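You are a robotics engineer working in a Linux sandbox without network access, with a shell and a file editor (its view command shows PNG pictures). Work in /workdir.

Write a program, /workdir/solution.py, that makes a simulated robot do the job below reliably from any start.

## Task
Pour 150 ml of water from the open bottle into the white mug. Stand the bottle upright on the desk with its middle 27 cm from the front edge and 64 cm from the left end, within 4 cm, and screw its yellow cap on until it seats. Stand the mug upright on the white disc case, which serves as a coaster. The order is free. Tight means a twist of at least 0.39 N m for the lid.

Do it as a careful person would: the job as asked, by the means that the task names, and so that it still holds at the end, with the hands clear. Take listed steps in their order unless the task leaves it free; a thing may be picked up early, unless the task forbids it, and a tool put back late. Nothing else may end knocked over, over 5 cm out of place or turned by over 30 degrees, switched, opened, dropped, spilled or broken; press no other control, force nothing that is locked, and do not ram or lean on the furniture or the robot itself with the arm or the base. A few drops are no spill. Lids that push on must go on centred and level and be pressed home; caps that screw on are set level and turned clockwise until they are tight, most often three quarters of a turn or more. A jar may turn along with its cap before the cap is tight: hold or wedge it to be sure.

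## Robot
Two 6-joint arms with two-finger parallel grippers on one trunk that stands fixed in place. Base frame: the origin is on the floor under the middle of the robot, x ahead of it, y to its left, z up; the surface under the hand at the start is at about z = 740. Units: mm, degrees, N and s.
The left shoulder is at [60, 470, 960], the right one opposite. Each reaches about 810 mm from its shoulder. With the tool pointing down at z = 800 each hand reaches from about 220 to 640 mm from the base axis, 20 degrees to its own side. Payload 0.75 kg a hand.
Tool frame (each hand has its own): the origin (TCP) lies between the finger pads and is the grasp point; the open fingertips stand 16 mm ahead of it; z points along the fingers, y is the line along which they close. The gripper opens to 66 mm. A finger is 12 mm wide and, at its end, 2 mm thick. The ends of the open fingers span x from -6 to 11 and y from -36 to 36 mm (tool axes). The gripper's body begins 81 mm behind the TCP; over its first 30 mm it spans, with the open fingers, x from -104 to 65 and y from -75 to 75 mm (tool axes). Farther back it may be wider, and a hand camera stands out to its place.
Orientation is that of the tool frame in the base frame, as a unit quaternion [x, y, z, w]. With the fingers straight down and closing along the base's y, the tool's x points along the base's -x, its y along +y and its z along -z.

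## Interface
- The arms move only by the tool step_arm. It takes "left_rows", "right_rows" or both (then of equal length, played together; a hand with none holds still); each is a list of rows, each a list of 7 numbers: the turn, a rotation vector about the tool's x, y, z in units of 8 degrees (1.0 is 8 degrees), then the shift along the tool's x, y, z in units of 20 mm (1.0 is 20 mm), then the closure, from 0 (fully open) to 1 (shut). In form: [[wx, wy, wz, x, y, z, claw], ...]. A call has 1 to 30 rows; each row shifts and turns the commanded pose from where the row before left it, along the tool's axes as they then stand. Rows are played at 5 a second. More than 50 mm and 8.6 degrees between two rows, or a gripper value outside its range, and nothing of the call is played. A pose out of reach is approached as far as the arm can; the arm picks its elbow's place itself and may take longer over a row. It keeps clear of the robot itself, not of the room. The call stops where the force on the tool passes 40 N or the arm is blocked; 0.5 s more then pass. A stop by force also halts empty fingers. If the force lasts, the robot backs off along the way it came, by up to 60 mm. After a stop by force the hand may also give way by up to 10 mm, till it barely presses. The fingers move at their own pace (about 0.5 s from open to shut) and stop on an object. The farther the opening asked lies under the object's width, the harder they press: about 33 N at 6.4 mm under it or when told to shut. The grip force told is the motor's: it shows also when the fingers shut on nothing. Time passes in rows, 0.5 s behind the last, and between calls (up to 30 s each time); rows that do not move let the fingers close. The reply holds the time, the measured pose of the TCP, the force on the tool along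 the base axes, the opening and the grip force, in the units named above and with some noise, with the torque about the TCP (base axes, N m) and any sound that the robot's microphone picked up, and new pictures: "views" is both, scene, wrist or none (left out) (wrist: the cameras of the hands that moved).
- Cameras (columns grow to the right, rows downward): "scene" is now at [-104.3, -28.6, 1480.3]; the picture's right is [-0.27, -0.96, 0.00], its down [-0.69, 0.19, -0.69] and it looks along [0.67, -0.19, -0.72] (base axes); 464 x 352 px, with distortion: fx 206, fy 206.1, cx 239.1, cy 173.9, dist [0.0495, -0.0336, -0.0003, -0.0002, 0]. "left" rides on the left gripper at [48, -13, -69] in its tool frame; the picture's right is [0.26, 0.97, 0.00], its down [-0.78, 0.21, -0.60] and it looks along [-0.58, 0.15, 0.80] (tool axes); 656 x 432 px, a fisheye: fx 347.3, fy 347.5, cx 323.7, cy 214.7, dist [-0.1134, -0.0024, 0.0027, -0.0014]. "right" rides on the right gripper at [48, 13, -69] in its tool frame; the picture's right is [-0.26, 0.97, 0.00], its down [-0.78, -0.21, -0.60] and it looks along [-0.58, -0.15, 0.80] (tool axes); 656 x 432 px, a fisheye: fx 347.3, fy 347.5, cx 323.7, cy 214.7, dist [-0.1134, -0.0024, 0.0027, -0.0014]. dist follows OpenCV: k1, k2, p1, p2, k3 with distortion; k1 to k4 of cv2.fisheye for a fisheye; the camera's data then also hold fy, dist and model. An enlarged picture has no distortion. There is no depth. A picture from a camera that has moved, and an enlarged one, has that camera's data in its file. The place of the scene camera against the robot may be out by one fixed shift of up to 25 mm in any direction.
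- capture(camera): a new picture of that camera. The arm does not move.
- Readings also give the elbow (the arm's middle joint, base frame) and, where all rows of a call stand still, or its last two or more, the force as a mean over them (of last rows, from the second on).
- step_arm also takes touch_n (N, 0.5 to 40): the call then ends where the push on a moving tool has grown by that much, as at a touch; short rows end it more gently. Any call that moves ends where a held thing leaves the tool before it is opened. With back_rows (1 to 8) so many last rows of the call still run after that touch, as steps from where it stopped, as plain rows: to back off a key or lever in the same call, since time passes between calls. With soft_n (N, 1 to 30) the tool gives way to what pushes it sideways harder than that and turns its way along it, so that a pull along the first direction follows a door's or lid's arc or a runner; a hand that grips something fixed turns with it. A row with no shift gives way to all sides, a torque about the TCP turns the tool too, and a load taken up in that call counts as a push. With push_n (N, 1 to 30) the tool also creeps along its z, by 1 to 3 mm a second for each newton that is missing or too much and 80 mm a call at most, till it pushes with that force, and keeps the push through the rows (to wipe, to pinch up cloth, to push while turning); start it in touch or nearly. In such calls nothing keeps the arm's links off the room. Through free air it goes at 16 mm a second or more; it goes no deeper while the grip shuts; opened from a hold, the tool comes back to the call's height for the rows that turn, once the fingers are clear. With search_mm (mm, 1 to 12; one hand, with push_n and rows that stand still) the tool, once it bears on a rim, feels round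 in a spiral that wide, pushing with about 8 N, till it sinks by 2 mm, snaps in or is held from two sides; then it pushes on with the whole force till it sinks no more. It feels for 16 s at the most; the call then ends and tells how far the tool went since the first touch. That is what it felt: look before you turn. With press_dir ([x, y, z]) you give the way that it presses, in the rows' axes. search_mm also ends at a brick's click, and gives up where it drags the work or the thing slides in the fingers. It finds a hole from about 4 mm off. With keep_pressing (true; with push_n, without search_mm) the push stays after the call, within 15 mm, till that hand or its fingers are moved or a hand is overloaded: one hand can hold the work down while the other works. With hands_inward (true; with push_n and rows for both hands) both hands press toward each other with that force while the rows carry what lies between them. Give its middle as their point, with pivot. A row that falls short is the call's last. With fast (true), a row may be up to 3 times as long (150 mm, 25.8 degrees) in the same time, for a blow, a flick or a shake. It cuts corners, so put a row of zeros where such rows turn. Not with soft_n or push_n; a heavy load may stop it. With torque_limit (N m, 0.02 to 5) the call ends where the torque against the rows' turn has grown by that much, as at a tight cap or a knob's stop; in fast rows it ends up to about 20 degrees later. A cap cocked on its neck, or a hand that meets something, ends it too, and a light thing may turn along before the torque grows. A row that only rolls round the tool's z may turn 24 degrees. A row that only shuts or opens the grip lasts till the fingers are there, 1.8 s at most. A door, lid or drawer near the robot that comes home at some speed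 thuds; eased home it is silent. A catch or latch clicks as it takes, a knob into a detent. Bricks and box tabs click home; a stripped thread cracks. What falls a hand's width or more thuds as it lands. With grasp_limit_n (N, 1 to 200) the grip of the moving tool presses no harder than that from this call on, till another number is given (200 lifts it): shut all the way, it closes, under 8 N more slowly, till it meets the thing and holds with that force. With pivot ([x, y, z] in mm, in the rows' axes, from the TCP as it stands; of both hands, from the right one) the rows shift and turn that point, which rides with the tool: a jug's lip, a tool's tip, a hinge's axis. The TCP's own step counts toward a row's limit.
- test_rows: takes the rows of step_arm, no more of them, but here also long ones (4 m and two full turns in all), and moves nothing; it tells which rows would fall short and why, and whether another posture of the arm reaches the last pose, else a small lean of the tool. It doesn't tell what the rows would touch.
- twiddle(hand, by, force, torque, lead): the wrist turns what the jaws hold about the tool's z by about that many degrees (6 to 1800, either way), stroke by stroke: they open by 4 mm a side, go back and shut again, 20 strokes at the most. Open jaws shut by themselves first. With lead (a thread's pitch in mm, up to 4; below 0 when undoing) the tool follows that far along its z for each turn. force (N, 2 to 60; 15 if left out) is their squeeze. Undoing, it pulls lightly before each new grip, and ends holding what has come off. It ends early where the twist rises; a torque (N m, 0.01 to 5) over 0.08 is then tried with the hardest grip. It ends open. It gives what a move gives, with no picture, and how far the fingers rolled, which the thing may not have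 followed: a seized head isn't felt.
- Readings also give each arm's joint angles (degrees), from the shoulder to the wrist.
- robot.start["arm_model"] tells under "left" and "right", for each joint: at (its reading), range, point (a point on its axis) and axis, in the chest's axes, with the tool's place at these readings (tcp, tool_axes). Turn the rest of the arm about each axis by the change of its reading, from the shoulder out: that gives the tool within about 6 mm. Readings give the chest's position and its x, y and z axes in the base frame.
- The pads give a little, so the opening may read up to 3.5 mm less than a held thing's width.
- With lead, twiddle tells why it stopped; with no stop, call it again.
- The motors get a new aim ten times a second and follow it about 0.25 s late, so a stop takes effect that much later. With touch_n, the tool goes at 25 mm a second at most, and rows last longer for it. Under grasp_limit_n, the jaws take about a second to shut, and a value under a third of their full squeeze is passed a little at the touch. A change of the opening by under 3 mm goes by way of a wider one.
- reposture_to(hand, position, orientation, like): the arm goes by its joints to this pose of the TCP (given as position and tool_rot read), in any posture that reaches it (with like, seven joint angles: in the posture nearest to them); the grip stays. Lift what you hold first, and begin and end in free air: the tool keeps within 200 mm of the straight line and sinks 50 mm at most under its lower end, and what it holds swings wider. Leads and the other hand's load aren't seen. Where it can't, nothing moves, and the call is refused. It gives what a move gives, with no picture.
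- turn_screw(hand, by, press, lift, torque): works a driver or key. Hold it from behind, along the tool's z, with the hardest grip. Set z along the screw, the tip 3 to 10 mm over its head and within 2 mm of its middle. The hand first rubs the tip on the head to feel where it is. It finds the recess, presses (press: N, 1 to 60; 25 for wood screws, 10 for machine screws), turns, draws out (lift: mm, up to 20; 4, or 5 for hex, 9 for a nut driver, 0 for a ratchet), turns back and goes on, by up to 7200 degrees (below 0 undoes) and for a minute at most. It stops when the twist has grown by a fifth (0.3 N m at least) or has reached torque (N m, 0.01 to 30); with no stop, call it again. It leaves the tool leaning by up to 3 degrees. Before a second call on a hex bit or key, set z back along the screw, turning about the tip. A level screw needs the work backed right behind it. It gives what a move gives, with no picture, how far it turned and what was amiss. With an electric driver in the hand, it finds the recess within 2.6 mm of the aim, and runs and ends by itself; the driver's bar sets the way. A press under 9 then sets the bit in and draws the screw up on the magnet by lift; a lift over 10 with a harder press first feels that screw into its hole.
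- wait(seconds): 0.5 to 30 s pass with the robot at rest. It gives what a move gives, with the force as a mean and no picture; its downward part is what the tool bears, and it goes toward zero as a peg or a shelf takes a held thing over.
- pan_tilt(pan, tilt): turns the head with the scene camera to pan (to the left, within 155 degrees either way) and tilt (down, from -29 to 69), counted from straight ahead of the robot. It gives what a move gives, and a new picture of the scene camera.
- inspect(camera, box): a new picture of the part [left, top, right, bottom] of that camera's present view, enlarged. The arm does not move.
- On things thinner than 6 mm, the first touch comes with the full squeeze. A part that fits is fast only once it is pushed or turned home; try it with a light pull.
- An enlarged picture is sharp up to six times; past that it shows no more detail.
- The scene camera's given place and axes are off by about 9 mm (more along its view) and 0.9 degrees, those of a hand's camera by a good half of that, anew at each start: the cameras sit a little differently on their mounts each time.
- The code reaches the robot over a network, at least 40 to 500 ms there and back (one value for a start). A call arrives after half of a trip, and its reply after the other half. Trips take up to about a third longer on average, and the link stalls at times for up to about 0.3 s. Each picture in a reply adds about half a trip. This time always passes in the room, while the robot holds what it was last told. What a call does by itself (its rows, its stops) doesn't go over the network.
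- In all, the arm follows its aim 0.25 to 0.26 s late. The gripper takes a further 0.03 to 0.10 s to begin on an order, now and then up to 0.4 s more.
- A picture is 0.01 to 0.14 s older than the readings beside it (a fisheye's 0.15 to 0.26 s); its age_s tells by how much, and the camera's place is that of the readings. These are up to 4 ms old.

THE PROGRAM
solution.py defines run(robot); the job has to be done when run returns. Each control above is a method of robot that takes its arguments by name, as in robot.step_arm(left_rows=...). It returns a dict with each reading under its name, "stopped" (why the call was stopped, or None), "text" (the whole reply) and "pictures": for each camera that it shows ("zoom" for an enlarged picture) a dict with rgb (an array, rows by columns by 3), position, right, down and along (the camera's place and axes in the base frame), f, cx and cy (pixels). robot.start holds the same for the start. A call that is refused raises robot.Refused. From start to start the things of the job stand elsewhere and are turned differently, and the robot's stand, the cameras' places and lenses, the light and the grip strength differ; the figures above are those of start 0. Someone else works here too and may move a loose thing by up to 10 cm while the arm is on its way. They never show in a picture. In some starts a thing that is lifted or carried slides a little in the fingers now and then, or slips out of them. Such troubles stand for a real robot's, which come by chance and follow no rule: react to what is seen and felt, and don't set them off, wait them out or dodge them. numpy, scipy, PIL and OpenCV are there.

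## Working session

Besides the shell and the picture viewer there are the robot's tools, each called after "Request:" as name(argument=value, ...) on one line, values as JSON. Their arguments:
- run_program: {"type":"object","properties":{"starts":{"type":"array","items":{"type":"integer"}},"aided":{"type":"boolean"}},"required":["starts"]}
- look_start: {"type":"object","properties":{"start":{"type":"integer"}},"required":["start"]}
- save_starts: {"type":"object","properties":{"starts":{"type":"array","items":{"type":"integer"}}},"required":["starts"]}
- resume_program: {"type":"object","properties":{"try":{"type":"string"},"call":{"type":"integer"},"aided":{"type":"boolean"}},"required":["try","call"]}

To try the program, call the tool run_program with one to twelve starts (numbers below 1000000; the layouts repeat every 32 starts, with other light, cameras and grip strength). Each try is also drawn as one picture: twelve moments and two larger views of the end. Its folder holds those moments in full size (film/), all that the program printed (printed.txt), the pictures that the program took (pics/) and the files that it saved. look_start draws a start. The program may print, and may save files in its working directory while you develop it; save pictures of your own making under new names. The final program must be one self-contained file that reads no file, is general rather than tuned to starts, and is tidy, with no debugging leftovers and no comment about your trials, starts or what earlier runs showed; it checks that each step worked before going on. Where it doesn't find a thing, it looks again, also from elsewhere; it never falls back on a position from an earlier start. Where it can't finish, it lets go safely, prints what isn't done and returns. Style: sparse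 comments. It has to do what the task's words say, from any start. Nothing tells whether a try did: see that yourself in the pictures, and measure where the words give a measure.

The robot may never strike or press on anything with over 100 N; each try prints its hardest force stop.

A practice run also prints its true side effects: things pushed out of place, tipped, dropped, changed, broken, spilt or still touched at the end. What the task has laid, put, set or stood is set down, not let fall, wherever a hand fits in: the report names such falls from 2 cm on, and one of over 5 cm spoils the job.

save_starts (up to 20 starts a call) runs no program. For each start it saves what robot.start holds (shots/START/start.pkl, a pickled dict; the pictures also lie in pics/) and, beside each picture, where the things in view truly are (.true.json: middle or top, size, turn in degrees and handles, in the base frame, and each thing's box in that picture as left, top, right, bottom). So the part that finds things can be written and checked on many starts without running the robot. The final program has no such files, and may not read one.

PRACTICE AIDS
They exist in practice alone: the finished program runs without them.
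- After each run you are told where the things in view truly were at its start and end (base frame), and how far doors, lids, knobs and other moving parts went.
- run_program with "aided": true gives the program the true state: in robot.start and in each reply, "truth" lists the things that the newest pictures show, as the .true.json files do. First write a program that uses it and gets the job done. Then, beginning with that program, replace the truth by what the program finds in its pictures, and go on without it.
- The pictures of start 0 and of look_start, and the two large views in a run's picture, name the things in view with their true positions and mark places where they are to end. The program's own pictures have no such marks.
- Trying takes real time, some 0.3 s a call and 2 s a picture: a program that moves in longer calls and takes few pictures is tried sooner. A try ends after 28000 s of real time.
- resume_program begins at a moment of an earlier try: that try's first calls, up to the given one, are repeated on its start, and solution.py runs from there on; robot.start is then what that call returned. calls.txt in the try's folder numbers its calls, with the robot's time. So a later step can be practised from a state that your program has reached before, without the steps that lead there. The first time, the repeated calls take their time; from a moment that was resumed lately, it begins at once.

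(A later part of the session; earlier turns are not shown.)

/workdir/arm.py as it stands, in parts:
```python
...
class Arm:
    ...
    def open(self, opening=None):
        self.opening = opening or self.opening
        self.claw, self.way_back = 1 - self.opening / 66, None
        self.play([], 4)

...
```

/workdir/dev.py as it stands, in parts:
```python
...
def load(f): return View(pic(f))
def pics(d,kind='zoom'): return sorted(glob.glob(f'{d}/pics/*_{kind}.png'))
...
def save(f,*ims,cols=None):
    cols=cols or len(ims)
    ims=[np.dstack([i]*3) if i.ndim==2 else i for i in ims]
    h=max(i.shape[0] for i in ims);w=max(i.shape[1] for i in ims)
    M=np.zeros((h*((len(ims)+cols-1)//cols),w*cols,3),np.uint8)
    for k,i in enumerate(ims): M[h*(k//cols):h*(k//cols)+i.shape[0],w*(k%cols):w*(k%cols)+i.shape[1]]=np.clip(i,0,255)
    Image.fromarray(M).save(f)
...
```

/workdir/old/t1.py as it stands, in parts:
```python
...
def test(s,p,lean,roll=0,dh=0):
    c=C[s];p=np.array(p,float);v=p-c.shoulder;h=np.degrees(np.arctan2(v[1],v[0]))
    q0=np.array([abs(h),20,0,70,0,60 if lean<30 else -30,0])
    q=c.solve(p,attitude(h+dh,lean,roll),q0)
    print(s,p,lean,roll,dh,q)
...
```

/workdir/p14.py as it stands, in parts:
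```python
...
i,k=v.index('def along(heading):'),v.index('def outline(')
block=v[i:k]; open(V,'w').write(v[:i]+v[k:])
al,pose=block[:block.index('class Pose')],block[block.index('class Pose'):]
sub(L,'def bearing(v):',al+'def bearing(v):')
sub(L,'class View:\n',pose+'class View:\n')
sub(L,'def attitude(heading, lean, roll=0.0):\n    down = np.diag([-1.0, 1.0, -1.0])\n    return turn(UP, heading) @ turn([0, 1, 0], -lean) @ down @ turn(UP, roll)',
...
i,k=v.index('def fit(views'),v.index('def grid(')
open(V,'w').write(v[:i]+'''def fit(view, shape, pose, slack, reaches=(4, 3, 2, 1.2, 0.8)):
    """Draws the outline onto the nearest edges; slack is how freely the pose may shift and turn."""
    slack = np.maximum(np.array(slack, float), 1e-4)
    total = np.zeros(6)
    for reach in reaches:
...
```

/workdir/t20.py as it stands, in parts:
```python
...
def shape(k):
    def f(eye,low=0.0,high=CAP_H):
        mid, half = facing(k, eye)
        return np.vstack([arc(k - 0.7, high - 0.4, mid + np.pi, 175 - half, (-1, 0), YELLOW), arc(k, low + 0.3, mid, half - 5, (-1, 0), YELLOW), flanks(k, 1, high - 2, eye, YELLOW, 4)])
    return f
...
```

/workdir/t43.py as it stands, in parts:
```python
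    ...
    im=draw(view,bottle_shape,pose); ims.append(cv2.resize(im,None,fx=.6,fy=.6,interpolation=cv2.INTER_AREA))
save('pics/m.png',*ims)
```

```bash
cd /workdir && awk '$1>=385 && $1<=556 {printf "%s:%.1f ", $1,$2-p} {p=$2}' runs/040_start213/calls.txt; echo; echo; for r in 037_start120 038_start141; do awk '/^rim /{f=1} /^twist/{f=0} f' runs/$r/log.txt | grep -v -E "view|cands" | sed -e 's/ q \[.*//' -e 's/goal//' -e 's/right //' -e 's/\[64.0.*213.0\]//' -e 's/\[32.0.*13.0\]//' -e 's/  */ /g' | tail -n +14 | cut -c1-120; done
```

```text
385:1.9 386:1.1 387:1.2 388:1.2 389:0.0 390:1.3 391:1.2 392:1.1 393:1.2 394:1.2 395:1.1 396:1.2 397:1.2 398:1.1 399:2.0 400:1.2 401:1.1 402:1.2 403:1.4 404:1.1 405:1.2 406:1.1 407:1.2 408:1.4 409:1.1 410:1.2 411:1.2 412:1.3 413:1.1 414:1.2 415:1.1 416:1.2 417:1.1 418:1.2 419:1.2 420:1.9 421:1.2 422:1.2 423:1.1 424:1.2 425:1.1 426:1.2 427:1.2 428:1.1 429:1.2 430:1.2 431:1.1 432:1.2 433:1.2 434:1.1 435:1.2 436:1.2 437:1.1 438:1.2 439:1.2 440:1.1 441:1.2 442:1.2 443:1.1 444:1.2 445:1.2 446:1.9 447:1.2 448:1.1 449:1.2 450:1.2 451:1.1 452:1.2 453:1.2 454:1.1 455:1.2 456:1.2 457:1.1 458:1.2 459:1.2 460:1.1 461:1.2 462:1.2 463:1.1 464:1.2 465:1.1 466:1.2 467:1.2 468:2.0 469:1.1 470:1.2 471:1.1 472:1.2 473:1.2 474:1.1 475:1.2 476:1.2 477:1.1 478:1.2 479:1.1 480:1.2 481:1.2 482:1.1 483:1.2 484:1.1 485:1.2 486:1.2 487:1.2 488:1.1 489:1.2 490:1.2 491:1.1 492:1.2 493:1.2 494:1.9 495:1.2 496:1.1 497:1.2 498:1.2 499:1.1 500:1.2 501:1.2 502:1.2 503:1.1 504:1.2 505:1.1 506:1.2 507:1.2 508:1.2 509:1.2 510:1.4 511:1.2 512:1.1 513:1.2 514:1.2 515:1.7 516:1.8 517:1.8 518:1.7 519:1.2 520:1.2 521:1.7 522:1.8 523:1.8 524:1.7 525:1.2 526:1.1 527:1.2 528:1.1 529:1.2 530:1.2 531:1.1 532:1.2 533:1.2 534:1.1 535:1.2 536:1.2 537:1.1 538:1.2 539:1.2 540:1.1 541:1.6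 542:2.2 543:1.1 544:1.2 545:1.2 546:1.1 547:1.2 548:1.1 549:6.8 550:2.6 551:1.7 552:1.2 553:0.0 554:1.6 555:3.3 556:0.8 

#352 t 597.6 [341.4 -68.9 974.9] err [0.9 0.3 4. ] [ 0.4 -0.2 0. ] F [12. 17. 5.]
#353 t 599.0 [341.4 -68.9 974.9] err [ 0.2 -0.1 1.7] [ 0.4 -0.2 0.2] F [13. 17. 4.]
 TRUE water bottle [332.0, -64.0, 846.0] 124.0 0 [740.0, 953.0]
 TRUE lid [335.0, -67.0, 967.0] -83.0 3 [959.0, 974.0]
 see bottle's neck [346.8 -71.7 732.9] [-1.9 1.2] 0.46 in tool [-4.5 0. 41.8]
#356 t 601.5 [341.9 -68.9 962.9] err [-0.5 -0.1 13.2] [ 0.5 -0.1 -0.4] F [6. 8. 1.]
#357 t 602.9 [341.9 -68.9 962.9] err [-1. 0.6 13.2] [ 0.5 -0.1 -0.3] F [6. 9. 4.]
#358 t 604.3 [341.9 -68.9 962.9] err [-0.8 0.3 13.1] [ 0.4 -0.3 -0.1] F [6. 6. 4.]
#359 t 605.7 [341.9 -68.9 962.9] err [-0.5 0.6 11.8] [ 0.5 -0.4 0. ] F [ 7. 10. 6.]
#360 t 607.1 [341.9 -68.9 962.9] err [-0.8 0.4 10.4] [ 0.5 -0.4 0. ] F [ 6. 10. 6.]
#361 t 608.5 [341.9 -68.9 962.9] err [-0.7 0.2 10.3] [ 0.4 -0.4 0. ] F [-6. -9. -2.]
#362 t 609.9 [341.9 -68.9 962.9] err [-1. 0.5 8.4] [ 0.3 -0.1 0. ] F [-7. -8. -0.]
#363 t 611.4 [341.9 -68.9 962.9] err [-0.5 0.4 7.3] [ 0.2 -0.1 0. ] F [-4. -4. 3.]
#364 t 612.8 [341.9 -68.9 962.9] err [0.8 0.3 6.1] [ 0.4 -0.2 0. ] F [3. 6. 8.]
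#365 t 614.2 [341.9 -68.9 962.9] err [0.9 0.4 6. ] [ 0.4 -0.3 0. ] F [-1. -2. 7.]
#366 t 615.7 [341.9 -68.9 962.9] err [1. 0.6 5.8] [ 0.5 -0.3 0. ] F [ 8. 10. 17.]
#367 t 617.1 [341.9 -68.9 962.9] err [1. 0.6 5.8] [ 0.8 -0.4 0.1] F [ 2. 2. 13.]
#368 t 618.5 [341.9 -68.9 962.9] err [0.9 0.4 5.8] [ 0.8 -0.4 0.1] F [ 5. 6. 17.]
#369 t 619.9 [341.9 -68.9 962.9] err [0.9 0.3 5.9] [ 0.8 -0.5 -0.2] F [ 2. -1. 15.]
#370 t 621.3 [341.9 -68.9 962.9] err [0.8 0.2 5.9] [ 0.8 -0.5 -0.2] F [ 3. 2. 18.]
#371 t 622.7 [341.9 -68.9 962.9] err [0.8 0.2 5.8] [ 0.9 -0.5 -0.2] F [10. 13. 27.]
sunk [0.8 0.2 5.8]
 TRUE water bottle [332.0, -64.0, 846.0] 124.0 0 [740.0, 953.0]
 TRUE lid [336.0, -66.0, 959.0] -84.0 3 [951.0, 966.0]
#373 t 625.4 [344. -70.3 975. ] err [-3.1 0.1 -6.2] [ 0.2 0.1 -0.2] F [ -9. -10. 3.]
#374 t 626.8 [344. -70.3 975. ] err [-2.2 0.3 -5.9] [-0.5 0.6 0.3] F [-12. -13. -0.]
#375 t 628.2 [344. -70.3 975. ] err [-1.7 0.2 -5.9] [-0.5 0.6 0.3] F [-8. -7. 1.]
#376 t 629.6 [344. -70.3 975. ] err [ 1.1 -2.3 -5.2] [-1.1 0.3 0. ] F [-13. -16. -5.]
#377 t 631.0 [344. -70.3 975. ] err [ 1.4 -2. -4.9] [-0.9 0.4 -0.1] F [ -8. -10. -2.]
#378 t 632.4 [344. -70.3 975. ] err [ 1.6 -1.8 -4.6] [-0.8 0.3 -0.1] F [ -9. -13. -6.]
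#379 t 633.9 [344. -70.3 975. ] err [ 0.8 0.4 -4.4] [-0.4 0.2 -0.2] F [-1. -1. -1.]
#380 t 635.3 [344. -70.3 963. ] err [1.3 1.4 6.1] [-0.1 -0. -0.1] F [10. 15. 6.]
#381 t 636.7 [344. -70.3 963. ] err [1. 1.2 6.1] [ 0.3 -0.1 -0.2] F [13. 17. 9.]
#382 t 638.1 [344. -70.3 963. ] err [0.4 0.8 6.2] [ 0.7 -0.4 -0.3] F [13. 17. 11.]
#383 t 639.5 [344. -70.3 963. ] err [0.2 0.7 6.2] [ 0.8 -0.5 -0.2] F [11. 16. 12.]
#384 t 640.9 [344. -70.3 963. ] err [0.1 0.5 6.2] [ 0.7 -0.4 0.2] F [7. 8. 9.]
#385 t 642.3 [344. -70.3 963. ] err [-0.1 0.3 6.1] [ 0.7 -0.4 0.2] F [11. 13. 13.]
#386 t 643.7 [344. -70.3 963. ] err [0. 0.3 6.1] [ 0.7 -0.5 0.1] F [ 3. 4. 12.]
#387 t 645.1 [344. -70.3 963. ] err [0.1 0.1 6. ] [ 0.7 -0.5 0.1] F [ 4. 5. 13.]
#388 t 646.6 [344. -70.3 963. ] err [0. 0. 6.] [ 0.6 -0.4 -0.1] F [ 0. -0. 11.]
#389 t 648.0 [344. -70.3 963. ] err [-0.1 0. 5.9] [ 0.6 -0.4 -0.1] F [ 7. 10. 19.]
#390 t 649.4 [344. -70.3 963. ] err [0. 0.1 5.9] [ 0.7 -0.4 -0.2] F [-1. -3. 15.]
#391 t 650.8 [344. -70.3 963. ] err [-0.1 0. 5.8] [ 0.6 -0.4 -0.2] F [ 3. 3. 20.]
#392 t 652.2 [344. -70.3 963. ] err [0.3 0.6 5.7] [ 0.9 -0.6 -0.2] F [ 8. 11. 27.]
sunk [0.3 0.6 5.7]
 TRUE water bottle [332.0, -64.0, 846.0] 124.0 0 [740.0, 953.0]
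 TRUE lid [338.0, -67.0, 959.0] -84.0 4 [951.0, 967.0]
#394 t 654.9 [339.9 -67.4 974.8] err [ 1.7 -3.8 -5.8] [-0.1 0.1 -0.4] F [ -6. -14. 4.]
#395 t 656.3 [339.9 -67.4 974.8] err [ 1.5 -3. -5.5] [-0.8 0.3 -0.6] F [ -8. -16. 2.]
#396 t 657.7 [339.9 -67.4 974.8] err [ 1. -1.5 -5.5] [-1.2 0.1 -0.2] F [ -7. -19. -1.]
#397 t 659.1 [339.9 -67.4 974.8] err [-2.2 1.5 -6.2] [-0.9 0.6 0.5] F [ -6. -12. -1.]
#398 t 660.5 [339.9 -67.4 974.8] err [-1.8 2. -6.5] [-0.7 0.4 0.5] F [4. 5. 4.]
#399 t 661.9 [339.9 -67.4 974.8] err [-1.5 1.8 -9.2] [-0.6 0.5 0.3] F [11. 16. 4.]
#400 t 663.3 [339.9 -67.4 974.8] err [-2.4 0.5 -8.9] [-0.8 0.7 0.2] F [-2. -2. -6.]
#401 t 664.7 [339.9 -67.4 962.8] err [-0.2 1.3 3.3] [-0.5 0.4 0.2] F [12. 18. 4.]
#402 t 666.1 [339.9 -67.4 962.8] err [-0.3 1.4 0.3] [0.1 0.2 0.1] F [12. 20. 4.]
#403 t 667.5 [339.9 -67.4 962.8] err [-0.3 1.3 0.2] [0.3 0. 0.2] F [11. 18. 7.]
sunk [-0.3 1.3 0.2]
 TRUE water bottle [332.0, -64.0, 847.0] 123.0 0 [740.0, 953.0]
 TRUE lid [333.0, -64.0, 953.0] -83.0 0 [946.0, 960.0]
#405 t 670.0 [339.7 -67.7 962.8] err [ 0.8 1.8 -0.1] [ 0.6 -0.3 0.7] F [ 8. 14. -1.]
 TRUE lid [309.0, -53.0, 963.0] -78.0 0 [957.0, 970.0]
 see bottle's neck [312.4 -62.9 743.3] [-0.5 0.9] 0.57 in tool [ 3.3 1. 30.7]
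#338 t 568.4 [308.3 -60.5 963.8] err [-0.9 -0.7 11.1] [-0.1 -0. 0.1] F [ 6. 11. 1.]
#339 t 569.7 [308.3 -60.5 963.8] err [-0.4 -0.5 11.1] [0. 0. 0.1] F [4. 7. 2.]
#340 t 571.1 [308.3 -60.5 963.8] err [ 0.3 0.4 10.5] [ 0.4 -0.3 0.1] F [ 7. 12. 5.]
#341 t 572.5 [308.3 -60.5 963.8] err [0.3 0.1 8.4] [ 0.4 -0.3 0.1] F [10. 17. 9.]
#342 t 573.9 [308.3 -60.5 963.8] err [0.3 0.2 8.4] [ 0.4 -0.3 0.1] F [4. 8. 5.]
#343 t 575.2 [308.3 -60.5 963.8] err [0.5 0.2 8.3] [ 0.6 -0.4 0.1] F [11. 18. 12.]
#344 t 576.6 [308.3 -60.5 963.8] err [0.4 0.1 8.2] [ 0.7 -0.4 0.1] F [ 7. 12. 11.]
#345 t 578.0 [308.3 -60.5 963.8] err [0.4 0.1 8.3] [ 0.7 -0.5 0.1] F [ 0. -0. 6.]
#346 t 579.3 [308.3 -60.5 963.8] err [0.6 0.1 8.1] [ 0.7 -0.7 0.1] F [ 8. 14. 16.]
#347 t 580.7 [308.3 -60.5 963.8] err [0.6 0.1 8.2] [ 0.7 -0.7 -0.2] F [ 0. 1. 10.]
#348 t 582.1 [308.3 -60.5 963.8] err [0.5 0.1 8.2] [ 0.7 -0.4 -0.2] F [-1. -1. 11.]
#349 t 583.5 [308.3 -60.5 963.8] err [ 0.3 -0. 8.2] [ 0.6 -0.4 -0.2] F [-4. -8. 9.]
#350 t 584.8 [308.3 -60.5 963.8] err [ 0.3 -0. 8.2] [ 0.6 -0.4 -0.2] F [ 3. 5. 20.]
#351 t 586.2 [308.3 -60.5 963.8] err [ 0.4 -0. 8.1] [ 0.7 -0.5 -0.2] F [-0. -4. 15.]
#352 t 587.6 [308.3 -60.5 963.8] err [ 0.3 -0. 8.1] [ 0.7 -0.5 0.2] F [-1. -3. 20.]
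#353 t 589.1 [308.3 -60.5 963.8] err [0.7 0.4 8. ] [ 0.8 -0.5 0.2] F [-1. -4. 21.]
sunk [0.7 0.4 8. ]
 TRUE water bottle [312.0, -53.0, 846.0] 115.0 0 [740.0, 953.0]
 TRUE lid [310.0, -53.0, 959.0] -77.0 1 [952.0, 966.0]
#355 t 591.7 [310.5 -59.3 975.8] err [-1.9 -1. -3.8] [-0.2 0.1 0.2] F [ -7. -12. 7.]
#356 t 593.1 [310.5 -59.3 975.8] err [-1.7 -0.9 -3.7] [-0.6 0.3 0.3] F [-10. -15. 5.]
#357 t 594.5 [310.5 -59.3 975.8] err [-1.6 -0.8 -3.7] [-0.5 0.4 0. ] F [-5. -8. 8.]
#358 t 595.9 [310.5 -59.3 975.8] err [-1. -0.2 -3.5] [-0.6 0.6 -0.1] F [-7. -9. 5.]
#359 t 597.2 [310.5 -59.3 975.8] err [-0.6 -0. -3.5] [-0.6 0.6 -0.1] F [-7. -9. 4.]
#360 t 598.6 [310.5 -59.3 975.8] err [ 0.2 0.8 -3.7] [-0.3 0.4 -0.1] F [-2. 1. 8.]
#361 t 600.0 [310.5 -59.3 975.8] err [ 0.3 0.8 -3.6] [-0.2 0.4 0. ] F [-6. -6. 0.]
#362 t 601.4 [310.5 -59.3 963.8] err [1.4 1.3 8.5] [ 0.2 -0.1 0. ] F [ 8. 13. 16.]
#363 t 602.7 [310.5 -59.3 963.8] err [1.4 1.3 8.5] [ 0.3 -0.2 0. ] F [ 8. 15. 15.]
#364 t 604.1 [310.5 -59.3 963.8] err [0.2 0.3 8.4] [ 0.3 -0.2 0.1] F [-1. -2. 3.]
#365 t 605.5 [310.5 -59.3 963.8] err [0.1 0.1 8.4] [ 0.3 -0.2 0.1] F [ 6. 11. 13.]
#366 t 606.8 [310.5 -59.3 963.8] err [0.2 0.1 8.4] [ 0.5 -0.2 0.1] F [ 9. 17. 17.]
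#367 t 608.2 [310.5 -59.3 963.8] err [ 0.3 -0. 8.3] [ 0.4 -0.4 -0.2] F [ 6. 12. 17.]
#368 t 609.6 [310.5 -59.3 963.8] err [ 0.4 -0.1 8.3] [ 0.4 -0.4 -0.2] F [ 5. 10. 18.]
#369 t 611.0 [310.5 -59.3 963.8] err [ 0.5 -0. 8.3] [ 0.6 -0.6 -0.1] F [-0. -1. 16.]
#370 t 612.3 [310.5 -59.3 963.8] err [ 0.5 -0. 8.2] [ 0.6 -0.6 -0.1] F [-2. -2. 15.]
#371 t 613.7 [310.5 -59.3 963.8] err [0.5 0.1 8.1] [ 0.7 -0.5 -0.1] F [ 1. 0. 19.]
#372 t 615.1 [310.5 -59.3 963.8] err [0.4 0.1 8.1] [ 0.7 -0.5 0. ] F [ 0. 1. 22.]
#373 t 616.4 [310.5 -59.3 963.8] err [0.8 0.5 7.8] [ 0.8 -0.6 -0.1] F [ 4. 8. 27.]
sunk [0.8 0.5 7.8]
 TRUE water bottle [312.0, -53.0, 846.0] 115.0 0 [740.0, 953.0]
 TRUE lid [313.0, -51.0, 959.0] -78.0 1 [952.0, 966.0]
#375 t 619.0 [306.1 -61.7 975.8] err [ 2.2 0.9 -4.1] [ 0.1 -0.1 0.1] F [ 2. 1. 10.]
#376 t 620.4 [306.1 -61.7 975.8] err [ 1.1 -0.1 -9.8] [-0.6 0.4 -0.1] F [ 7. 10. 8.]
#377 t 621.8 [306.1 -61.7 975.8] err [ 0.3 -0.6 -9.7] [-0.8 0.5 -0.2] F [8. 9. 5.]
#378 t 623.1 [306.1 -61.7 975.8] err [-1.1 -1.2 -9.3] [-1.1 0.9 -0.2] F [ 2. 2. -4.]
#379 t 624.5 [306.1 -61.7 975.8] err [-1.5 -1.7 -9. ] [-1.3 1. 0. ] F [ 1. 0. -7.]
#380 t 625.9 [306.1 -61.7 975.8] err [-1.5 -1.6 -8.4] [-1.3 0.7 0.3] F [ 0. -0. -7.]
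#381 t 627.3 [306.1 -61.7 975.8] err [-1.1 -1. -7.2] [-1.1 0.4 0.1] F [ 1. -2. -9.]
#382 t 628.6 [306.1 -61.7 963.8] err [0.9 0.6 5.5] [-0.5 0.1 -0.1] F [ 9. 16. 2.]
#383 t 630.0 [306.1 -61.7 963.8] err [1.3 0.9 5.4] [ 0.1 -0.1 -0.2] F [13. 19. 4.]
#384 t 631.4 [306.1 -61.7 963.8] err [1.5 0.7 3.2] [ 0.1 -0.2 -0.2] F [14. 20. 4.]
#385 t 632.8 [306.1 -61.7 963.8] err [1.1 0.6 2.4] [ 0.4 -0.3 -0.1] F [13. 19. 4.]
#386 t 634.1 [306.1 -61.7 963.8] err [ 0.4 -0.1 2.4] [ 0.9 -0.5 -0.1] F [13. 19. 5.]
#387 t 635.5 [306.1 -61.7 963.8] err [ 0.2 -0.3 2.5] [ 0.7 -0.4 0.1] F [ 9. 13. 2.]
#388 t 636.9 [306.1 -61.7 963.8] err [-0.2 -0.4 2.5] [ 0.8 -0.5 -0.1] F [ 1. -1. -2.]
#389 t 638.2 [306.1 -61.7 963.8] err [-0.4 -0.4 2.5] [ 0.8 -0.5 0. ] F [3. 2. 1.]
#390 t 639.6 [306.1 -61.7 963.8] err [-0.7 -0.5 2.6] [ 0.5 -0.4 0.1] F [-2. -7. -2.]
#391 t 641.0 [306.1 -61.7 963.8] err [-0.7 -0.5 2.6] [ 0.5 -0.4 0. ] F [ -6. -12. -2.]
#392 t 642.4 [306.1 -61.7 963.8] err [-0.7 -0.4 2.6] [ 0.5 -0.4 0. ] F [ 0. -4. 7.]
#393 t 643.7 [306.1 -61.7 963.8] err [-0.1 0.3 2.5] [ 0.8 -0.5 0. ] F [ -6. -15. 3.]
sunk [-0.1 0.3 2.5]
 TRUE water bottle [309.0, -54.0, 847.0] 115.0 1 [740.0, 954.0]
 TRUE lid [307.0, -54.0, 954.0] -77.0 3 [946.0, 961.0]
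#395 t 646.1 [305.9 -61.1 963.8] err [-0.2 -0. 1.7] [ 0.5 -0.5 0.7] F [ -8. -16. 3.]
```

```bash
cd /workdir && cat > probe.py <<'E'
def run(robot):
    r = robot.capture(camera='scene')
    for t in r['truth']:
        if 'lid' in t['name'] or 'bottle' in t['name']: print(t)
    print({k: r[k] for k in r if k.startswith(('right_', 'left_'))})
    robot.capture(camera='right'); robot.capture(camera='left')
    robot.inspect(camera='scene', box=[215, 150, 315, 226])
E
cp probe.py solution.py
```

```text
(no output)
```

Request:
resume_program(try="040_start213", call=398, aided=true)

```text
start 213: the program ran to its end; ended at 587 s after 4 calls; force stops 0; side effects: water bottle is still touched; water bottle/cap is still touched; picture: runs/041_start213/film.png
truly, at the start (base frame, mm): water bottle middle [387.0, -80.0, 846.0], turned -120.0 degrees; mug middle [368.0, 20.0, 787.0], turned 179.0 degrees; left desk end top [465.0, -155.0, 740.0], turned -90.0 degrees; sealed white disc case middle [540.0, -50.0, 745.0], turned -90.0 degrees; lid middle [310.0, -250.0, 746.0], turned -90.0 degrees; sponge middle [588.0, -260.0, 756.0]
truly, at the end (base frame, mm): water bottle middle [318.0, -97.0, 846.0], turned -148.0 degrees; mug middle [531.0, -50.0, 798.0], turned -159.0 degrees; left desk end top [465.0, -155.0, 740.0], turned -90.0 degrees; sealed white disc case middle [542.0, -49.0, 745.0], turned -90.0 degrees; lid middle [319.0, -96.0, 959.0], turned -76.0 degrees; sponge middle [588.0, -260.0, 756.0]; grey headphones middle [699.0, -141.0, 783.0], turned -102.0 degrees; keyboard middle [465.0, -500.0, 753.0], turned -88.0 degrees; snack bar middle [715.0, -272.0, 750.0], turned -6.0 degrees
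truly, parts that move: monitor turns from 0 (shut) to -8 (open) degrees: 0 at the start, 0 to 0 on the way, 0 at the end
{'name': 'water bottle', 'centre': [318.0, -97.0, 846.0], 'size': [64.0, 64.0, 213.0], 'yaw': -148.0, 'tilt': 0, 'foot_top_z': [740.0, 953.0]}
{'name': 'lid', 'centre': [319.0, -96.0, 959.0], 'size': [32.0, 32.0, 13.0], 'yaw': -76.0, 'tilt': 0, 'foot_top_z': [953.0, 966.0]}
{}
```

Request:
resume_program(try="040_start213", call=514, aided=true)

```text
start 213: the program ran to its end; ended at 726 s after 4 calls; force stops 0; side effects: water bottle is still touched; water bottle/cap is still touched; picture: runs/042_start213/film.png
truly, at the start (base frame, mm): water bottle middle [387.0, -80.0, 846.0], turned -120.0 degrees; mug middle [368.0, 20.0, 787.0], turned 179.0 degrees; left desk end top [465.0, -155.0, 740.0], turned -90.0 degrees; sealed white disc case middle [540.0, -50.0, 745.0], turned -90.0 degrees; lid middle [310.0, -250.0, 746.0], turned -90.0 degrees; sponge middle [588.0, -260.0, 756.0]
truly, at the end (base frame, mm): water bottle middle [319.0, -96.0, 846.0], turned -148.0 degrees; mug middle [531.0, -50.0, 798.0], turned -159.0 degrees; left desk end top [465.0, -155.0, 740.0], turned -90.0 degrees; sealed white disc case middle [542.0, -49.0, 745.0], turned -90.0 degrees; lid middle [325.0, -92.0, 957.0], turned -73.0 degrees; sponge middle [588.0, -260.0, 756.0]; grey headphones middle [699.0, -141.0, 783.0], turned -102.0 degrees; keyboard middle [465.0, -500.0, 753.0], turned -88.0 degrees; snack bar middle [715.0, -272.0, 750.0], turned -6.0 degrees
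{'name': 'water bottle', 'centre': [319.0, -96.0, 846.0], 'size': [64.0, 64.0, 213.0], 'yaw': -148.0, 'tilt': 0, 'foot_top_z': [740.0, 953.0]}
{'name': 'lid', 'centre': [325.0, -92.0, 957.0], 'size': [32.0, 32.0, 13.0], 'yaw': -73.0, 'tilt': 15, 'foot_top_z': [946.0, 968.0]}
{}
```

```bash
cd /workdir && cp old/solution_040.py solution.py; ls runs | tail -3
```

```text
040_start223
041_start213
042_start213
```

```bash
cd /workdir
cat > probe.py <<'E'
import numpy as np
def show(robot, r, tag):
    t = {x['name']: x for x in robot.capture(camera='scene')['truth']}
    b, l = t['water bottle'], t.get('lid')
    print(tag, 't', r['time_s'], 'p', r['right_position'], 'q', r['right_tool_rot'], 'F', r['right_ft_force'], 'T', r['right_ft_torque'], 'w', r['right_width'], '| bottle', b['centre'], b['tilt'], '| lid', l and (l['centre'], l['tilt'], l['yaw']))
    skip = ('time_s', 'left_', 'right_', 'chest', 'head pan', 'left joints allow', 'right joints allow')
    print('   ', ' | '.join(x for x in r['text'].split('\n') if x.strip() and not x.startswith(skip)))
def run(robot):
    still = [0] * 6 + [1]
    show(robot, robot.wait(seconds=0.5), 'start')
    show(robot, robot.step_arm(right_rows=[still] * 5, push_n=8, search_mm=4), 'search')
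    show(robot, robot.step_arm(right_rows=[still] * 3), 'still')
    for i in range(4):
        show(robot, robot.step_arm(right_rows=[[0, 0, 1, 0, 0, 0, 1]] * 9), 'roll')
E
cp probe.py solution.py
```

```text
(no output)
```

Request:
resume_program(try="040_start213", call=398, aided=true)

```text
start 213: the program ran to its end; ended at 600 s after 14 calls; force stops 0; side effects: water bottle is still touched; water bottle/cap is still touched; picture: runs/043_start213/film.png
truly, at the start (base frame, mm): water bottle middle [387.0, -80.0, 846.0], turned -120.0 degrees; mug middle [368.0, 20.0, 787.0], turned 179.0 degrees; left desk end top [465.0, -155.0, 740.0], turned -90.0 degrees; sealed white disc case middle [540.0, -50.0, 745.0], turned -90.0 degrees; lid middle [310.0, -250.0, 746.0], turned -90.0 degrees; sponge middle [588.0, -260.0, 756.0]
truly, at the end (base frame, mm): water bottle middle [316.0, -91.0, 848.0], turned -164.0 degrees; mug middle [531.0, -50.0, 798.0], turned -159.0 degrees; left desk end top [465.0, -155.0, 740.0], turned -90.0 degrees; sealed white disc case middle [542.0, -49.0, 745.0], turned -90.0 degrees; lid middle [315.0, -95.0, 951.0], turned 2.0 degrees; sponge middle [588.0, -260.0, 756.0]; grey headphones middle [699.0, -141.0, 783.0], turned -102.0 degrees; keyboard middle [465.0, -500.0, 753.0], turned -88.0 degrees; snack bar middle [715.0, -272.0, 750.0], turned -6.0 degrees
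start t 587.2 p [318.1, -98.8, 969.6] q [0.977, 0.212, 0.01, -0.004] F [2.9, 2.7, 17.3] T [0.15, -0.14, -0.04] w 30.1 | bottle [318.0, -97.0, 846.0] 0 | lid ([319.0, -96.0, 959.0], 0, -76.0)
    
search t 588.8 p [317.7, -99.7, 963.4] q [0.977, 0.212, 0.004, 0.002] F [-2.5, -2.0, -1.0] T [0.2, -0.29, -0.03] w 30.1 | bottle [318.0, -97.0, 846.0] 0 | lid ([318.0, -97.0, 953.0], 0, -76.0)
    the right tool went since the first touch: [-0.4, -0.8, -6.3] | stopped in row 5 (right hand): it sank and bears again, or is held from two sides; the commanded pose is now the measured one
still t 590.1 p [317.7, -99.7, 963.5] q [0.977, 0.212, 0.004, 0.001] F [-2.0, -2.6, -0.5] T [0.18, -0.28, -0.01] w 30.1 | bottle [318.0, -97.0, 847.0] 0 | lid ([318.0, -97.0, 953.0], 0, -76.0)
    
roll t 592.5 p [317.5, -100.6, 963.1] q [0.917, -0.399, 0.003, 0.001] F [-4.6, -6.5, -4.5] T [0.15, -0.24, 0.04] w 30.1 | bottle [318.0, -98.0, 847.0] 1 | lid ([318.0, -100.0, 953.0], 1, -148.0)
    
roll t 595.0 p [317.5, -100.6, 962.6] q [-0.507, 0.862, -0.003, 0.002] F [3.8, 5.2, 3.4] T [-0.36, 0.53, 0.09] w 30.1 | bottle [318.0, -97.0, 847.0] 1 | lid ([317.0, -99.0, 952.0], 2, 140.0)
    
roll t 597.4 p [317.3, -100.6, 962.2] q [0.097, 0.995, -0.001, 0.004] F [-3.6, -5.2, -5.7] T [0.24, 0.18, 0.07] w 30.1 | bottle [318.0, -98.0, 847.0] 1 | lid ([316.0, -98.0, 952.0], 1, 68.0)
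    
roll t 600.4 p [315.6, -98.1, 961.8] q [0.65, 0.76, 0.003, 0.002] F [0.1, 1.7, -1.1] T [-0.14, 0.29, 0.58] w 30.3 | bottle [316.0, -91.0, 848.0] 3 | lid ([315.0, -95.0, 951.0], 2, 2.0)
```

```bash
cd /workdir && cp old/solution_040.py solution.py
```

```text
(no output)
```

```bash
cd /workdir && cat > probe.py <<'E'
import numpy as np
from scipy.spatial.transform import Rotation as Rot
def show(robot, r, tag):
    t = {x['name']: x for x in robot.capture(camera='scene')['truth']}
    b, l = t['water bottle'], t.get('lid')
    skip = ('time_s', 'left_', 'right_', 'chest', 'head pan', 'left joints allow', 'right joints allow')
    txt = ' | '.join(x for x in r['text'].split('\n') if x.strip() and not x.startswith(skip))
    txt = txt.replace('the commanded pose is now the measured one', '').replace('the right tool went since the first touch', '').replace('(right hand)', '')
    up = Rot.from_quat(r['right_tool_rot']).as_matrix()[:, 2]
    print(tag, r['time_s'], r['right_position'], 'lean', np.degrees(up[:2]).round(1), 'Fz', r['right_ft_force'][2], 'w', r['right_width'], '| b', b['centre'], b['tilt'], '| lid', l and (np.subtract(l['centre'], b['centre']).tolist(), l['tilt']), txt)
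def move(robot, r, d, n=3):
    R = Rot.from_quat(r['right_tool_rot']).as_matrix()
    return robot.step_arm(right_rows=[[0, 0, 0, *(R.T @ d / 20 / n), 1]] * n + [[0] * 6 + [1]] * 2)
def run(robot):
    still = [0] * 6 + [1]
    r = robot.wait(seconds=0.5); show(robot, r, 'start')
    home = np.array(r['right_position']) + [-1, -1, 0]
    for off in ((0, 0), (2.5, 0), (-2.5, 0), (0, 3), (0, -3), (3, 3), (-3, -3), (-3, 3), (3, -3), (6, 0), (-6, 0)):
        goal = home + [*off, 0]
        for k in range(6):
            d = goal - r['right_position']
            if np.linalg.norm(d) < 1.2: break
            r = move(robot, r, np.clip(0.7 * d, -8, 8), 1)
        show(robot, r, f'at {off}')
        r = robot.step_arm(right_rows=[still] * 5, push_n=8, search_mm=4); show(robot, r, '  search')
        robot.inspect(camera='right', box=[230, 130, 450, 350])
        r = move(robot, r, np.array([0, 0, 20.]), 5)
E
cp probe.py solution.py
```

```text
(no output)
```

Request:
resume_program(try="040_start213", call=389, aided=true)

```text
start 213: the program ran to its end; ended at 826 s after 101 calls; force stops 0; side effects: water bottle is still touched; water bottle/cap is still touched; picture: runs/044_start213/film.png
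truly, at the start (base frame, mm): water bottle middle [387.0, -80.0, 846.0], turned -120.0 degrees; mug middle [368.0, 20.0, 787.0], turned 179.0 degrees; left desk end top [465.0, -155.0, 740.0], turned -90.0 degrees; sealed white disc case middle [540.0, -50.0, 745.0], turned -90.0 degrees; lid middle [310.0, -250.0, 746.0], turned -90.0 degrees; sponge middle [588.0, -260.0, 756.0]
truly, at the end (base frame, mm): water bottle middle [320.0, -87.0, 847.0], turned -149.0 degrees; mug middle [531.0, -50.0, 798.0], turned -159.0 degrees; left desk end top [465.0, -155.0, 740.0], turned -90.0 degrees; sealed white disc case middle [542.0, -49.0, 745.0], turned -90.0 degrees; lid middle [307.0, -88.0, 960.0], turned -74.0 degrees; sponge middle [588.0, -260.0, 756.0]; grey headphones middle [699.0, -141.0, 783.0], turned -102.0 degrees; keyboard middle [465.0, -500.0, 753.0], turned -88.0 degrees; snack bar middle [715.0, -272.0, 750.0], turned -6.0 degrees
truly, parts that move: monitor turns from 0 (shut) to -8 (open) degrees: 0 at the start, 0 to 0 on the way, 0 at the end
0, 118.0], 8) 
  search 645.7 [315.7, -96.4, 968.9] lean [3.2 1.9] Fz 14.9 w 30.2 | b [320.0, -92.0, 847.0] 2 | lid ([-4.0, -1.0, 112.0], 2) : [1.9, 4.2, -1.7]
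at (0, 3) 652.6 [315.2, -97.9, 973.8] lean [1.1 0. ] Fz -6.5 w 30.2 | b [319.0, -92.0, 847.0] 1 | lid ([-3.0, -4.0, 117.0], 1) 
  search 661.3 [320.2, -92.4, 962.5] lean [2.6 1.6] Fz 7.9 w 30.2 | b [320.0, -92.0, 847.0] 1 | lid ([1.0, 2.0, 106.0], 1) : [2.1, 3.1, -6.6] | stopped in row 5 : it sank and bears again, or is held from two sides; 
at (0, -3) 668.1 [316.5, -104.0, 974.8] lean [1.9 1. ] Fz 2.0 w 30.2 | b [319.0, -92.0, 847.0] 1 | lid ([-2.0, -10.0, 118.0], 1) 
  search 686.3 [320.0, -98.2, 968.3] lean [4.4 3.9] Fz 14.4 w 30.2 | b [320.0, -91.0, 847.0] 1 | lid ([1.0, -4.0, 112.0], 3) : [2.4, 5.5, -0.6]
at (3, 3) 693.1 [318.2, -97.3, 974.5] lean [2.9 2.2] Fz -3.2 w 30.2 | b [320.0, -91.0, 847.0] 1 | lid ([-1.0, -4.0, 118.0], 1) 
  search 699.6 [323.5, -92.8, 962.2] lean [3.  2.8] Fz 10.4 w 30.2 | b [322.0, -91.0, 847.0] 1 | lid ([2.0, 1.0, 106.0], 1) : [2.6, 2.0, -6.2] | stopped in row 5 : it sank and bears again, or is held from two sides; 
at (-3, -3) 705.2 [312.7, -103.2, 974.9] lean [2.5 1.9] Fz 2.2 w 30.2 | b [320.0, -91.0, 847.0] 1 | lid ([-7.0, -10.0, 119.0], 2) 
  search 723.5 [316.7, -98.4, 967.5] lean [5.3 4.6] Fz 12.2 w 30.2 | b [323.0, -89.0, 847.0] 2 | lid ([-6.0, -6.0, 112.0], 4) : [2.3, 3.7, -0.8]
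at (-3, 3) 730.2 [312.2, -97.1, 974.8] lean [3.3 2.4] Fz -6.0 w 30.2 | b [322.0, -90.0, 847.0] 1 | lid ([-9.0, -4.0, 119.0], 1) 
  search 748.5 [312.8, -93.3, 967.6] lean [5.2 4.6] Fz 16.9 w 30.2 | b [320.0, -89.0, 847.0] 0 | lid ([-6.0, -1.0, 112.0], 4) : [-3.0, -0.2, -0.6]
at (3, -3) 754.1 [317.4, -103.8, 975.2] lean [3.6 2.9] Fz -4.2 w 30.2 | b [320.0, -89.0, 847.0] 1 | lid ([-2.0, -12.0, 120.0], 1) 
  search 772.1 [321.6, -93.1, 967.4] lean [5.  5.4] Fz 23.1 w 30.2 | b [321.0, -87.0, 847.0] 1 | lid ([1.0, -3.0, 112.0], 3) : [0.5, 6.4, -0.8]
at (6, 0) 777.8 [321.5, -100.9, 973.6] lean [3.2 2.8] Fz -6.3 w 30.2 | b [320.0, -88.0, 847.0] 0 | lid ([2.0, -10.0, 118.0], 2) 
  search 795.8 [325.2, -94.6, 967.2] lean [5.4 5.2] Fz 22.0 w 30.0 | b [320.0, -87.0, 847.0] 1 | lid ([6.0, -5.0, 112.0], 3) : [0.3, 2.6, -0.4]
at (-6, 0) 804.9 [307.6, -102.6, 974.4] lean [2.6 1.4] Fz -8.1 w 30.0 | b [319.0, -88.0, 847.0] 0 | lid ([-11.0, -12.0, 119.0], 6) 
  search 823.3 [313.1, -94.1, 966.9] lean [5.5 4.6] Fz 18.3 w 29.8 | b [321.0, -86.0, 847.0] 1 | lid ([-7.0, -5.0, 112.0], 3) : [1.9, 4.5, -1.4]
```

```bash
cd /workdir && cp old/solution_040.py solution.py; ls runs/044*/pics | grep -c zoom.png
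```

```text
12
```

```bash
cd /workdir && head -8 runs/044_start213/printed.txt | cut -c1-260; python3 - <<'E'
from dev import *
ims=[]
for f in pics('runs/044_start213')[-11:]:
    v=load(f); im=np.clip(v.rgb*(170/np.percentile(v.rgb,85)),0,255).astype(np.uint8)
    s=300/max(im.shape[:2]); im=cv2.resize(im,None,fx=s,fy=s,interpolation=cv2.INTER_AREA); cv2.putText(im,str(len(ims)),(4,16),0,.5,(255,0,0),1); ims.append(im)
save('pics/m.png',*ims,cols=4)
E
```

```text
start 576.6 [316.4, -99.8, 974.7] lean [ 0.3 -0.6] Fz 0.7 w 30.1 | b [318.0, -97.0, 847.0] 0 | lid ([-1.0, -1.0, 117.0], 1) 
at (0, 0) 583.8 [315.4, -101.4, 973.2] lean [-0.  -0.9] Fz 0.1 w 30.1 | b [318.0, -97.0, 847.0] 0 | lid ([-2.0, -2.0, 115.0], 0) 
  search 601.5 [313.0, -100.4, 969.5] lean [1.1 0.8] Fz 14.2 w 30.1 | b [318.0, -95.0, 847.0] 0 | lid ([-4.0, -3.0, 112.0], 3) : [-2.6, 0.5, -0.4]
at (2.5, 0) 608.3 [318.1, -101.0, 974.6] lean [-0.  -1.1] Fz -4.3 w 30.1 | b [318.0, -95.0, 847.0] 0 | lid ([1.0, -4.0, 117.0], 1) 
  search 622.1 [319.9, -94.6, 964.3] lean [1.1 0.2] Fz -1.3 w 30.2 | b [319.0, -94.0, 847.0] 1 | lid ([1.0, 1.0, 108.0], 7) : [-0.9, 3.0, -5.6] | stopped in row 5 : it sank and bears again, or is held from two sides; 
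at (-2.5, 0) 627.7 [313.2, -99.8, 974.6] lean [ 0.5 -0.7] Fz 2.6 w 30.2 | b [318.0, -94.0, 847.0] 1 | lid ([-5.0, -4.0, 118.0], 8) 
  search 645.7 [315.7, -96.4, 968.9] lean [3.2 1.9] Fz 14.9 w 30.2 | b [320.0, -92.0, 847.0] 2 | lid ([-4.0, -1.0, 112.0], 2) : [1.9, 4.2, -1.7]
at (0, 3) 652.6 [315.2, -97.9, 973.8] lean [1.1 0. ] Fz -6.5 w 30.2 | b [319.0, -92.0, 847.0] 1 | lid ([-3.0, -4.0, 117.0], 1) 
```

View /workdir/pics/m.png

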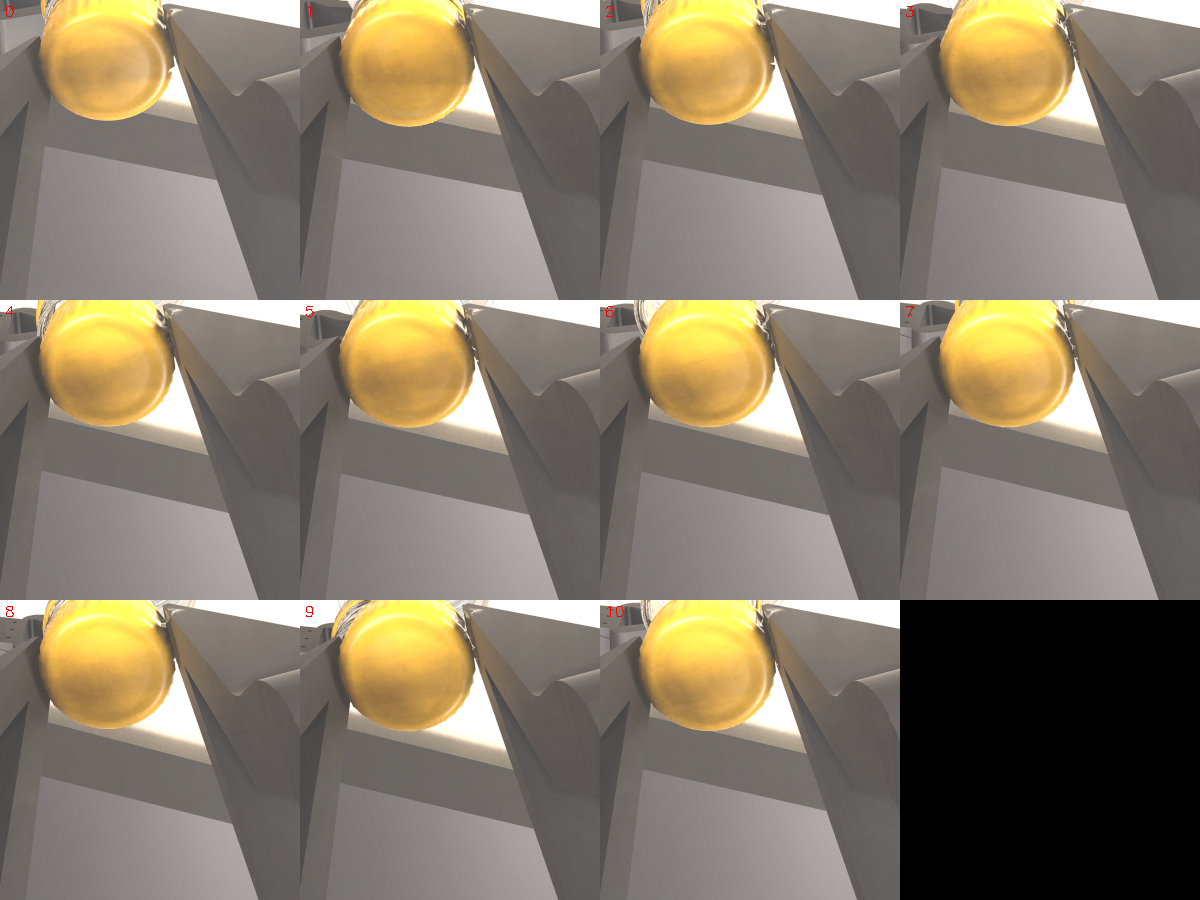

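```bash
cd /workdir
cat > t49.py <<'E'
# per run: believed against true offset of cap to neck at the gaps 30/14/5 (along tool x,y), fit scores, turn at tight
import sys,re,numpy as np
N=lambda s:[float(x) for x in re.findall(r'-?\d+\.?\d*',s)]
for d in sys.argv[1:]:
    L=open(d+'/log.txt').read().split('\n'); o=[]; on=False; tw=[]
    for i,l in enumerate(L):
        if l.startswith('  view'): v=l.split()[1]
        if l.startswith('rim '): on=True; r=N(l); o.append('drim %.1f,%.1f'%(r[3]-r[0],r[5]-r[2]))
        if on and "see bottle's neck" in l: n=N(l); o.append('v%s z%.1f s%.2f'%(v,n[2],n[5]))
        if l.startswith('sunk'): on=False
        if l.startswith('twist'): tw.append(N(l))
    print(d[5:].replace('start',''),*o,'| tight',tw and tw[-1], 'first rise',[t[0] for t in tw if t[1]>.25][:1])
E
python3 t49.py runs/03[678]* | cut -c1-170
```

```text
036_100 drim 0.3,-0.3 v116 z744.9 s0.62 v117 z742.3 s0.57 v118 z741.6 s0.54 v119 z742.0 s0.51 | tight [270.0, 0.68] first rise [250.0]
036_101 drim 0.1,-0.2 v106 z740.2 s0.50 v107 z740.0 s0.59 v108 z739.9 s0.55 v109 z738.8 s0.47 | tight [266.0, 0.63] first rise [250.0]
036_106 drim 0.7,-0.3 v127 z744.0 s0.59 v128 z743.1 s0.59 v129 z742.2 s0.59 v130 z743.1 s0.58 | tight [262.0, 0.59] first rise [250.0]
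036_108 drim 0.7,6.8 v117 z745.1 s0.67 v118 z745.6 s0.61 v119 z745.6 s0.64 v120 z745.0 s0.64 | tight [262.0, 0.64] first rise [250.0]
036_65 drim 0.1,-0.1 v105 z743.0 s0.55 v106 z741.4 s0.49 v107 z741.0 s0.55 v108 z741.8 s0.50 | tight [282.0, 0.68] first rise [250.0]
036_67 drim 0.2,-0.2 v97 z742.2 s0.53 v98 z739.4 s0.55 v99 z739.3 s0.54 v100 z739.3 s0.49 | tight [262.0, 0.65] first rise [250.0]
037_112 drim 0.2,-0.2 v102 z744.8 s0.61 v103 z743.8 s0.60 v104 z743.3 s0.58 v105 z743.5 s0.52 | tight [262.0, 0.68] first rise [250.0]
037_113 drim 0.1,-0.2 v118 z743.9 s0.62 v119 z742.5 s0.66 v120 z741.7 s0.59 v121 z742.1 s0.56 | tight [266.0, 0.68] first rise [250.0]
037_114 drim 0.2,-0.1 v127 z744.0 s0.65 v128 z742.8 s0.58 v129 z743.2 s0.54 v130 z742.9 s0.53 | tight [266.0, 0.67] first rise [250.0]
037_115 drim 0.4,-0.4 v107 z742.0 s0.54 v108 z741.4 s0.59 v109 z741.3 s0.52 v110 z741.5 s0.48 | tight [262.0, 0.61] first rise [250.0]
037_116 drim 0.1,-0.1 v85 z741.1 s0.68 v86 z741.8 s0.61 v87 z741.8 s0.58 v88 z742.0 s0.60 | tight [262.0, 0.65] first rise [250.0]
037_117 drim 0.1,-0.3 v115 z741.9 s0.65 v116 z741.4 s0.57 v117 z741.2 s0.54 v118 z741.0 s0.52 | tight [262.0, 0.66] first rise [250.0]
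037_118 drim 0.1,-0.2 v100 z743.9 s0.61 v101 z741.4 s0.56 v102 z741.2 s0.53 v103 z741.3 s0.50 | tight [270.0, 0.71] first rise [250.0]
037_119 drim 0.0,-0.1 v103 z744.1 s0.65 v104 z743.6 s0.67 v105 z743.7 s0.65 v106 z743.5 s0.58 | tight [262.0, 0.68] first rise [250.0]
037_120 drim 0.3,-0.3 v118 z733.8 s0.63 v119 z731.4 s0.60 v120 z732.8 s0.52 v121 z732.9 s0.46 | tight [266.0, 0.7] first rise [250.0]
037_121 drim 0.1,0.1 v101 z743.2 s0.53 v102 z742.3 s0.67 v103 z742.2 s0.63 v104 z742.2 s0.60 | tight [262.0, 0.72] first rise [250.0]
037_122 drim 0.2,-0.5 v95 z742.6 s0.43 v96 z742.3 s0.52 v97 z742.4 s0.46 v98 z742.0 s0.40 | tight [262.0, 0.61] first rise [250.0]
037_123 drim 0.1,-0.2 v107 z740.6 s0.61 v108 z741.3 s0.54 v109 z741.9 s0.53 v110 z742.3 s0.43 | tight [266.0, 0.74] first rise [250.0]
038_124 drim 0.1,-0.1 v155 z741.3 s0.64 v156 z740.7 s0.67 v157 z739.8 s0.66 v158 z740.2 s0.63 | tight [262.0, 0.62] first rise [250.0]
038_125 drim 0.2,0.0 v93 z738.9 s0.54 v94 z741.2 s0.59 v95 z741.2 s0.58 v96 z741.0 s0.57 | tight [266.0, 0.62] first rise [254.0]
038_126 drim 0.2,-0.3 v124 z730.3 s0.78 v125 z730.6 s0.60 v126 z730.3 s0.54 v127 z730.7 s0.38 | tight [266.0, 0.74] first rise [250.0]
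038_127 drim 0.3,2.5 v109 z740.0 s0.60 v110 z740.6 s0.66 v111 z740.4 s0.62 v112 z740.6 s0.54 | tight [266.0, 0.72] first rise [250.0]
038_128 drim 0.0,-0.1 v97 z744.6 s0.65 v98 z743.2 s0.58 v99 z742.7 s0.64 v100 z742.4 s0.57 | tight [262.0, 0.66] first rise [250.0]
038_129 drim -0.1,0.0 v123 z744.1 s0.53 v124 z742.7 s0.53 v125 z742.0 s0.50 v126 z742.3 s0.45 | tight [258.0, 0.65] first rise [250.0]
038_130 drim 0.0,0.0 v85 z745.2 s0.64 v86 z744.3 s0.65 v87 z742.6 s0.67 v88 z742.8 s0.61 | tight [262.0, 0.63] first rise [250.0]
038_131 drim 0.1,-0.1 v193 z739.6 s0.54 v194 z739.2 s0.55 v195 z739.6 s0.52 v196 z740.1 s0.50 | tight [262.0, 0.64] first rise [250.0]
038_132 drim 0.2,-0.4 v139 z745.0 s0.66 v140 z742.1 s0.60 v141 z741.7 s0.58 v142 z741.7 s0.55 | tight [262.0, 0.63] first rise [250.0]
038_133 drim 0.1,-0.1 v107 z739.5 s0.51 v108 z738.6 s0.52 v109 z738.6 s0.51 v110 z738.3 s0.49 | tight [266.0, 0.71] first rise [250.0]
038_141 drim 0.1,-0.3 v108 z744.2 s0.51 v109 z743.8 s0.66 v110 z743.4 s0.62 v111 z743.3 s0.57 | tight [278.0, 0.67] first rise [270.0]
038_142 drim 0.0,0.0 v108 z743.7 s0.61 v109 z743.3 s0.59 v110 z742.6 s0.54 v111 z742.1 s0.53 | tight [262.0, 0.66] first rise [250.0]
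```

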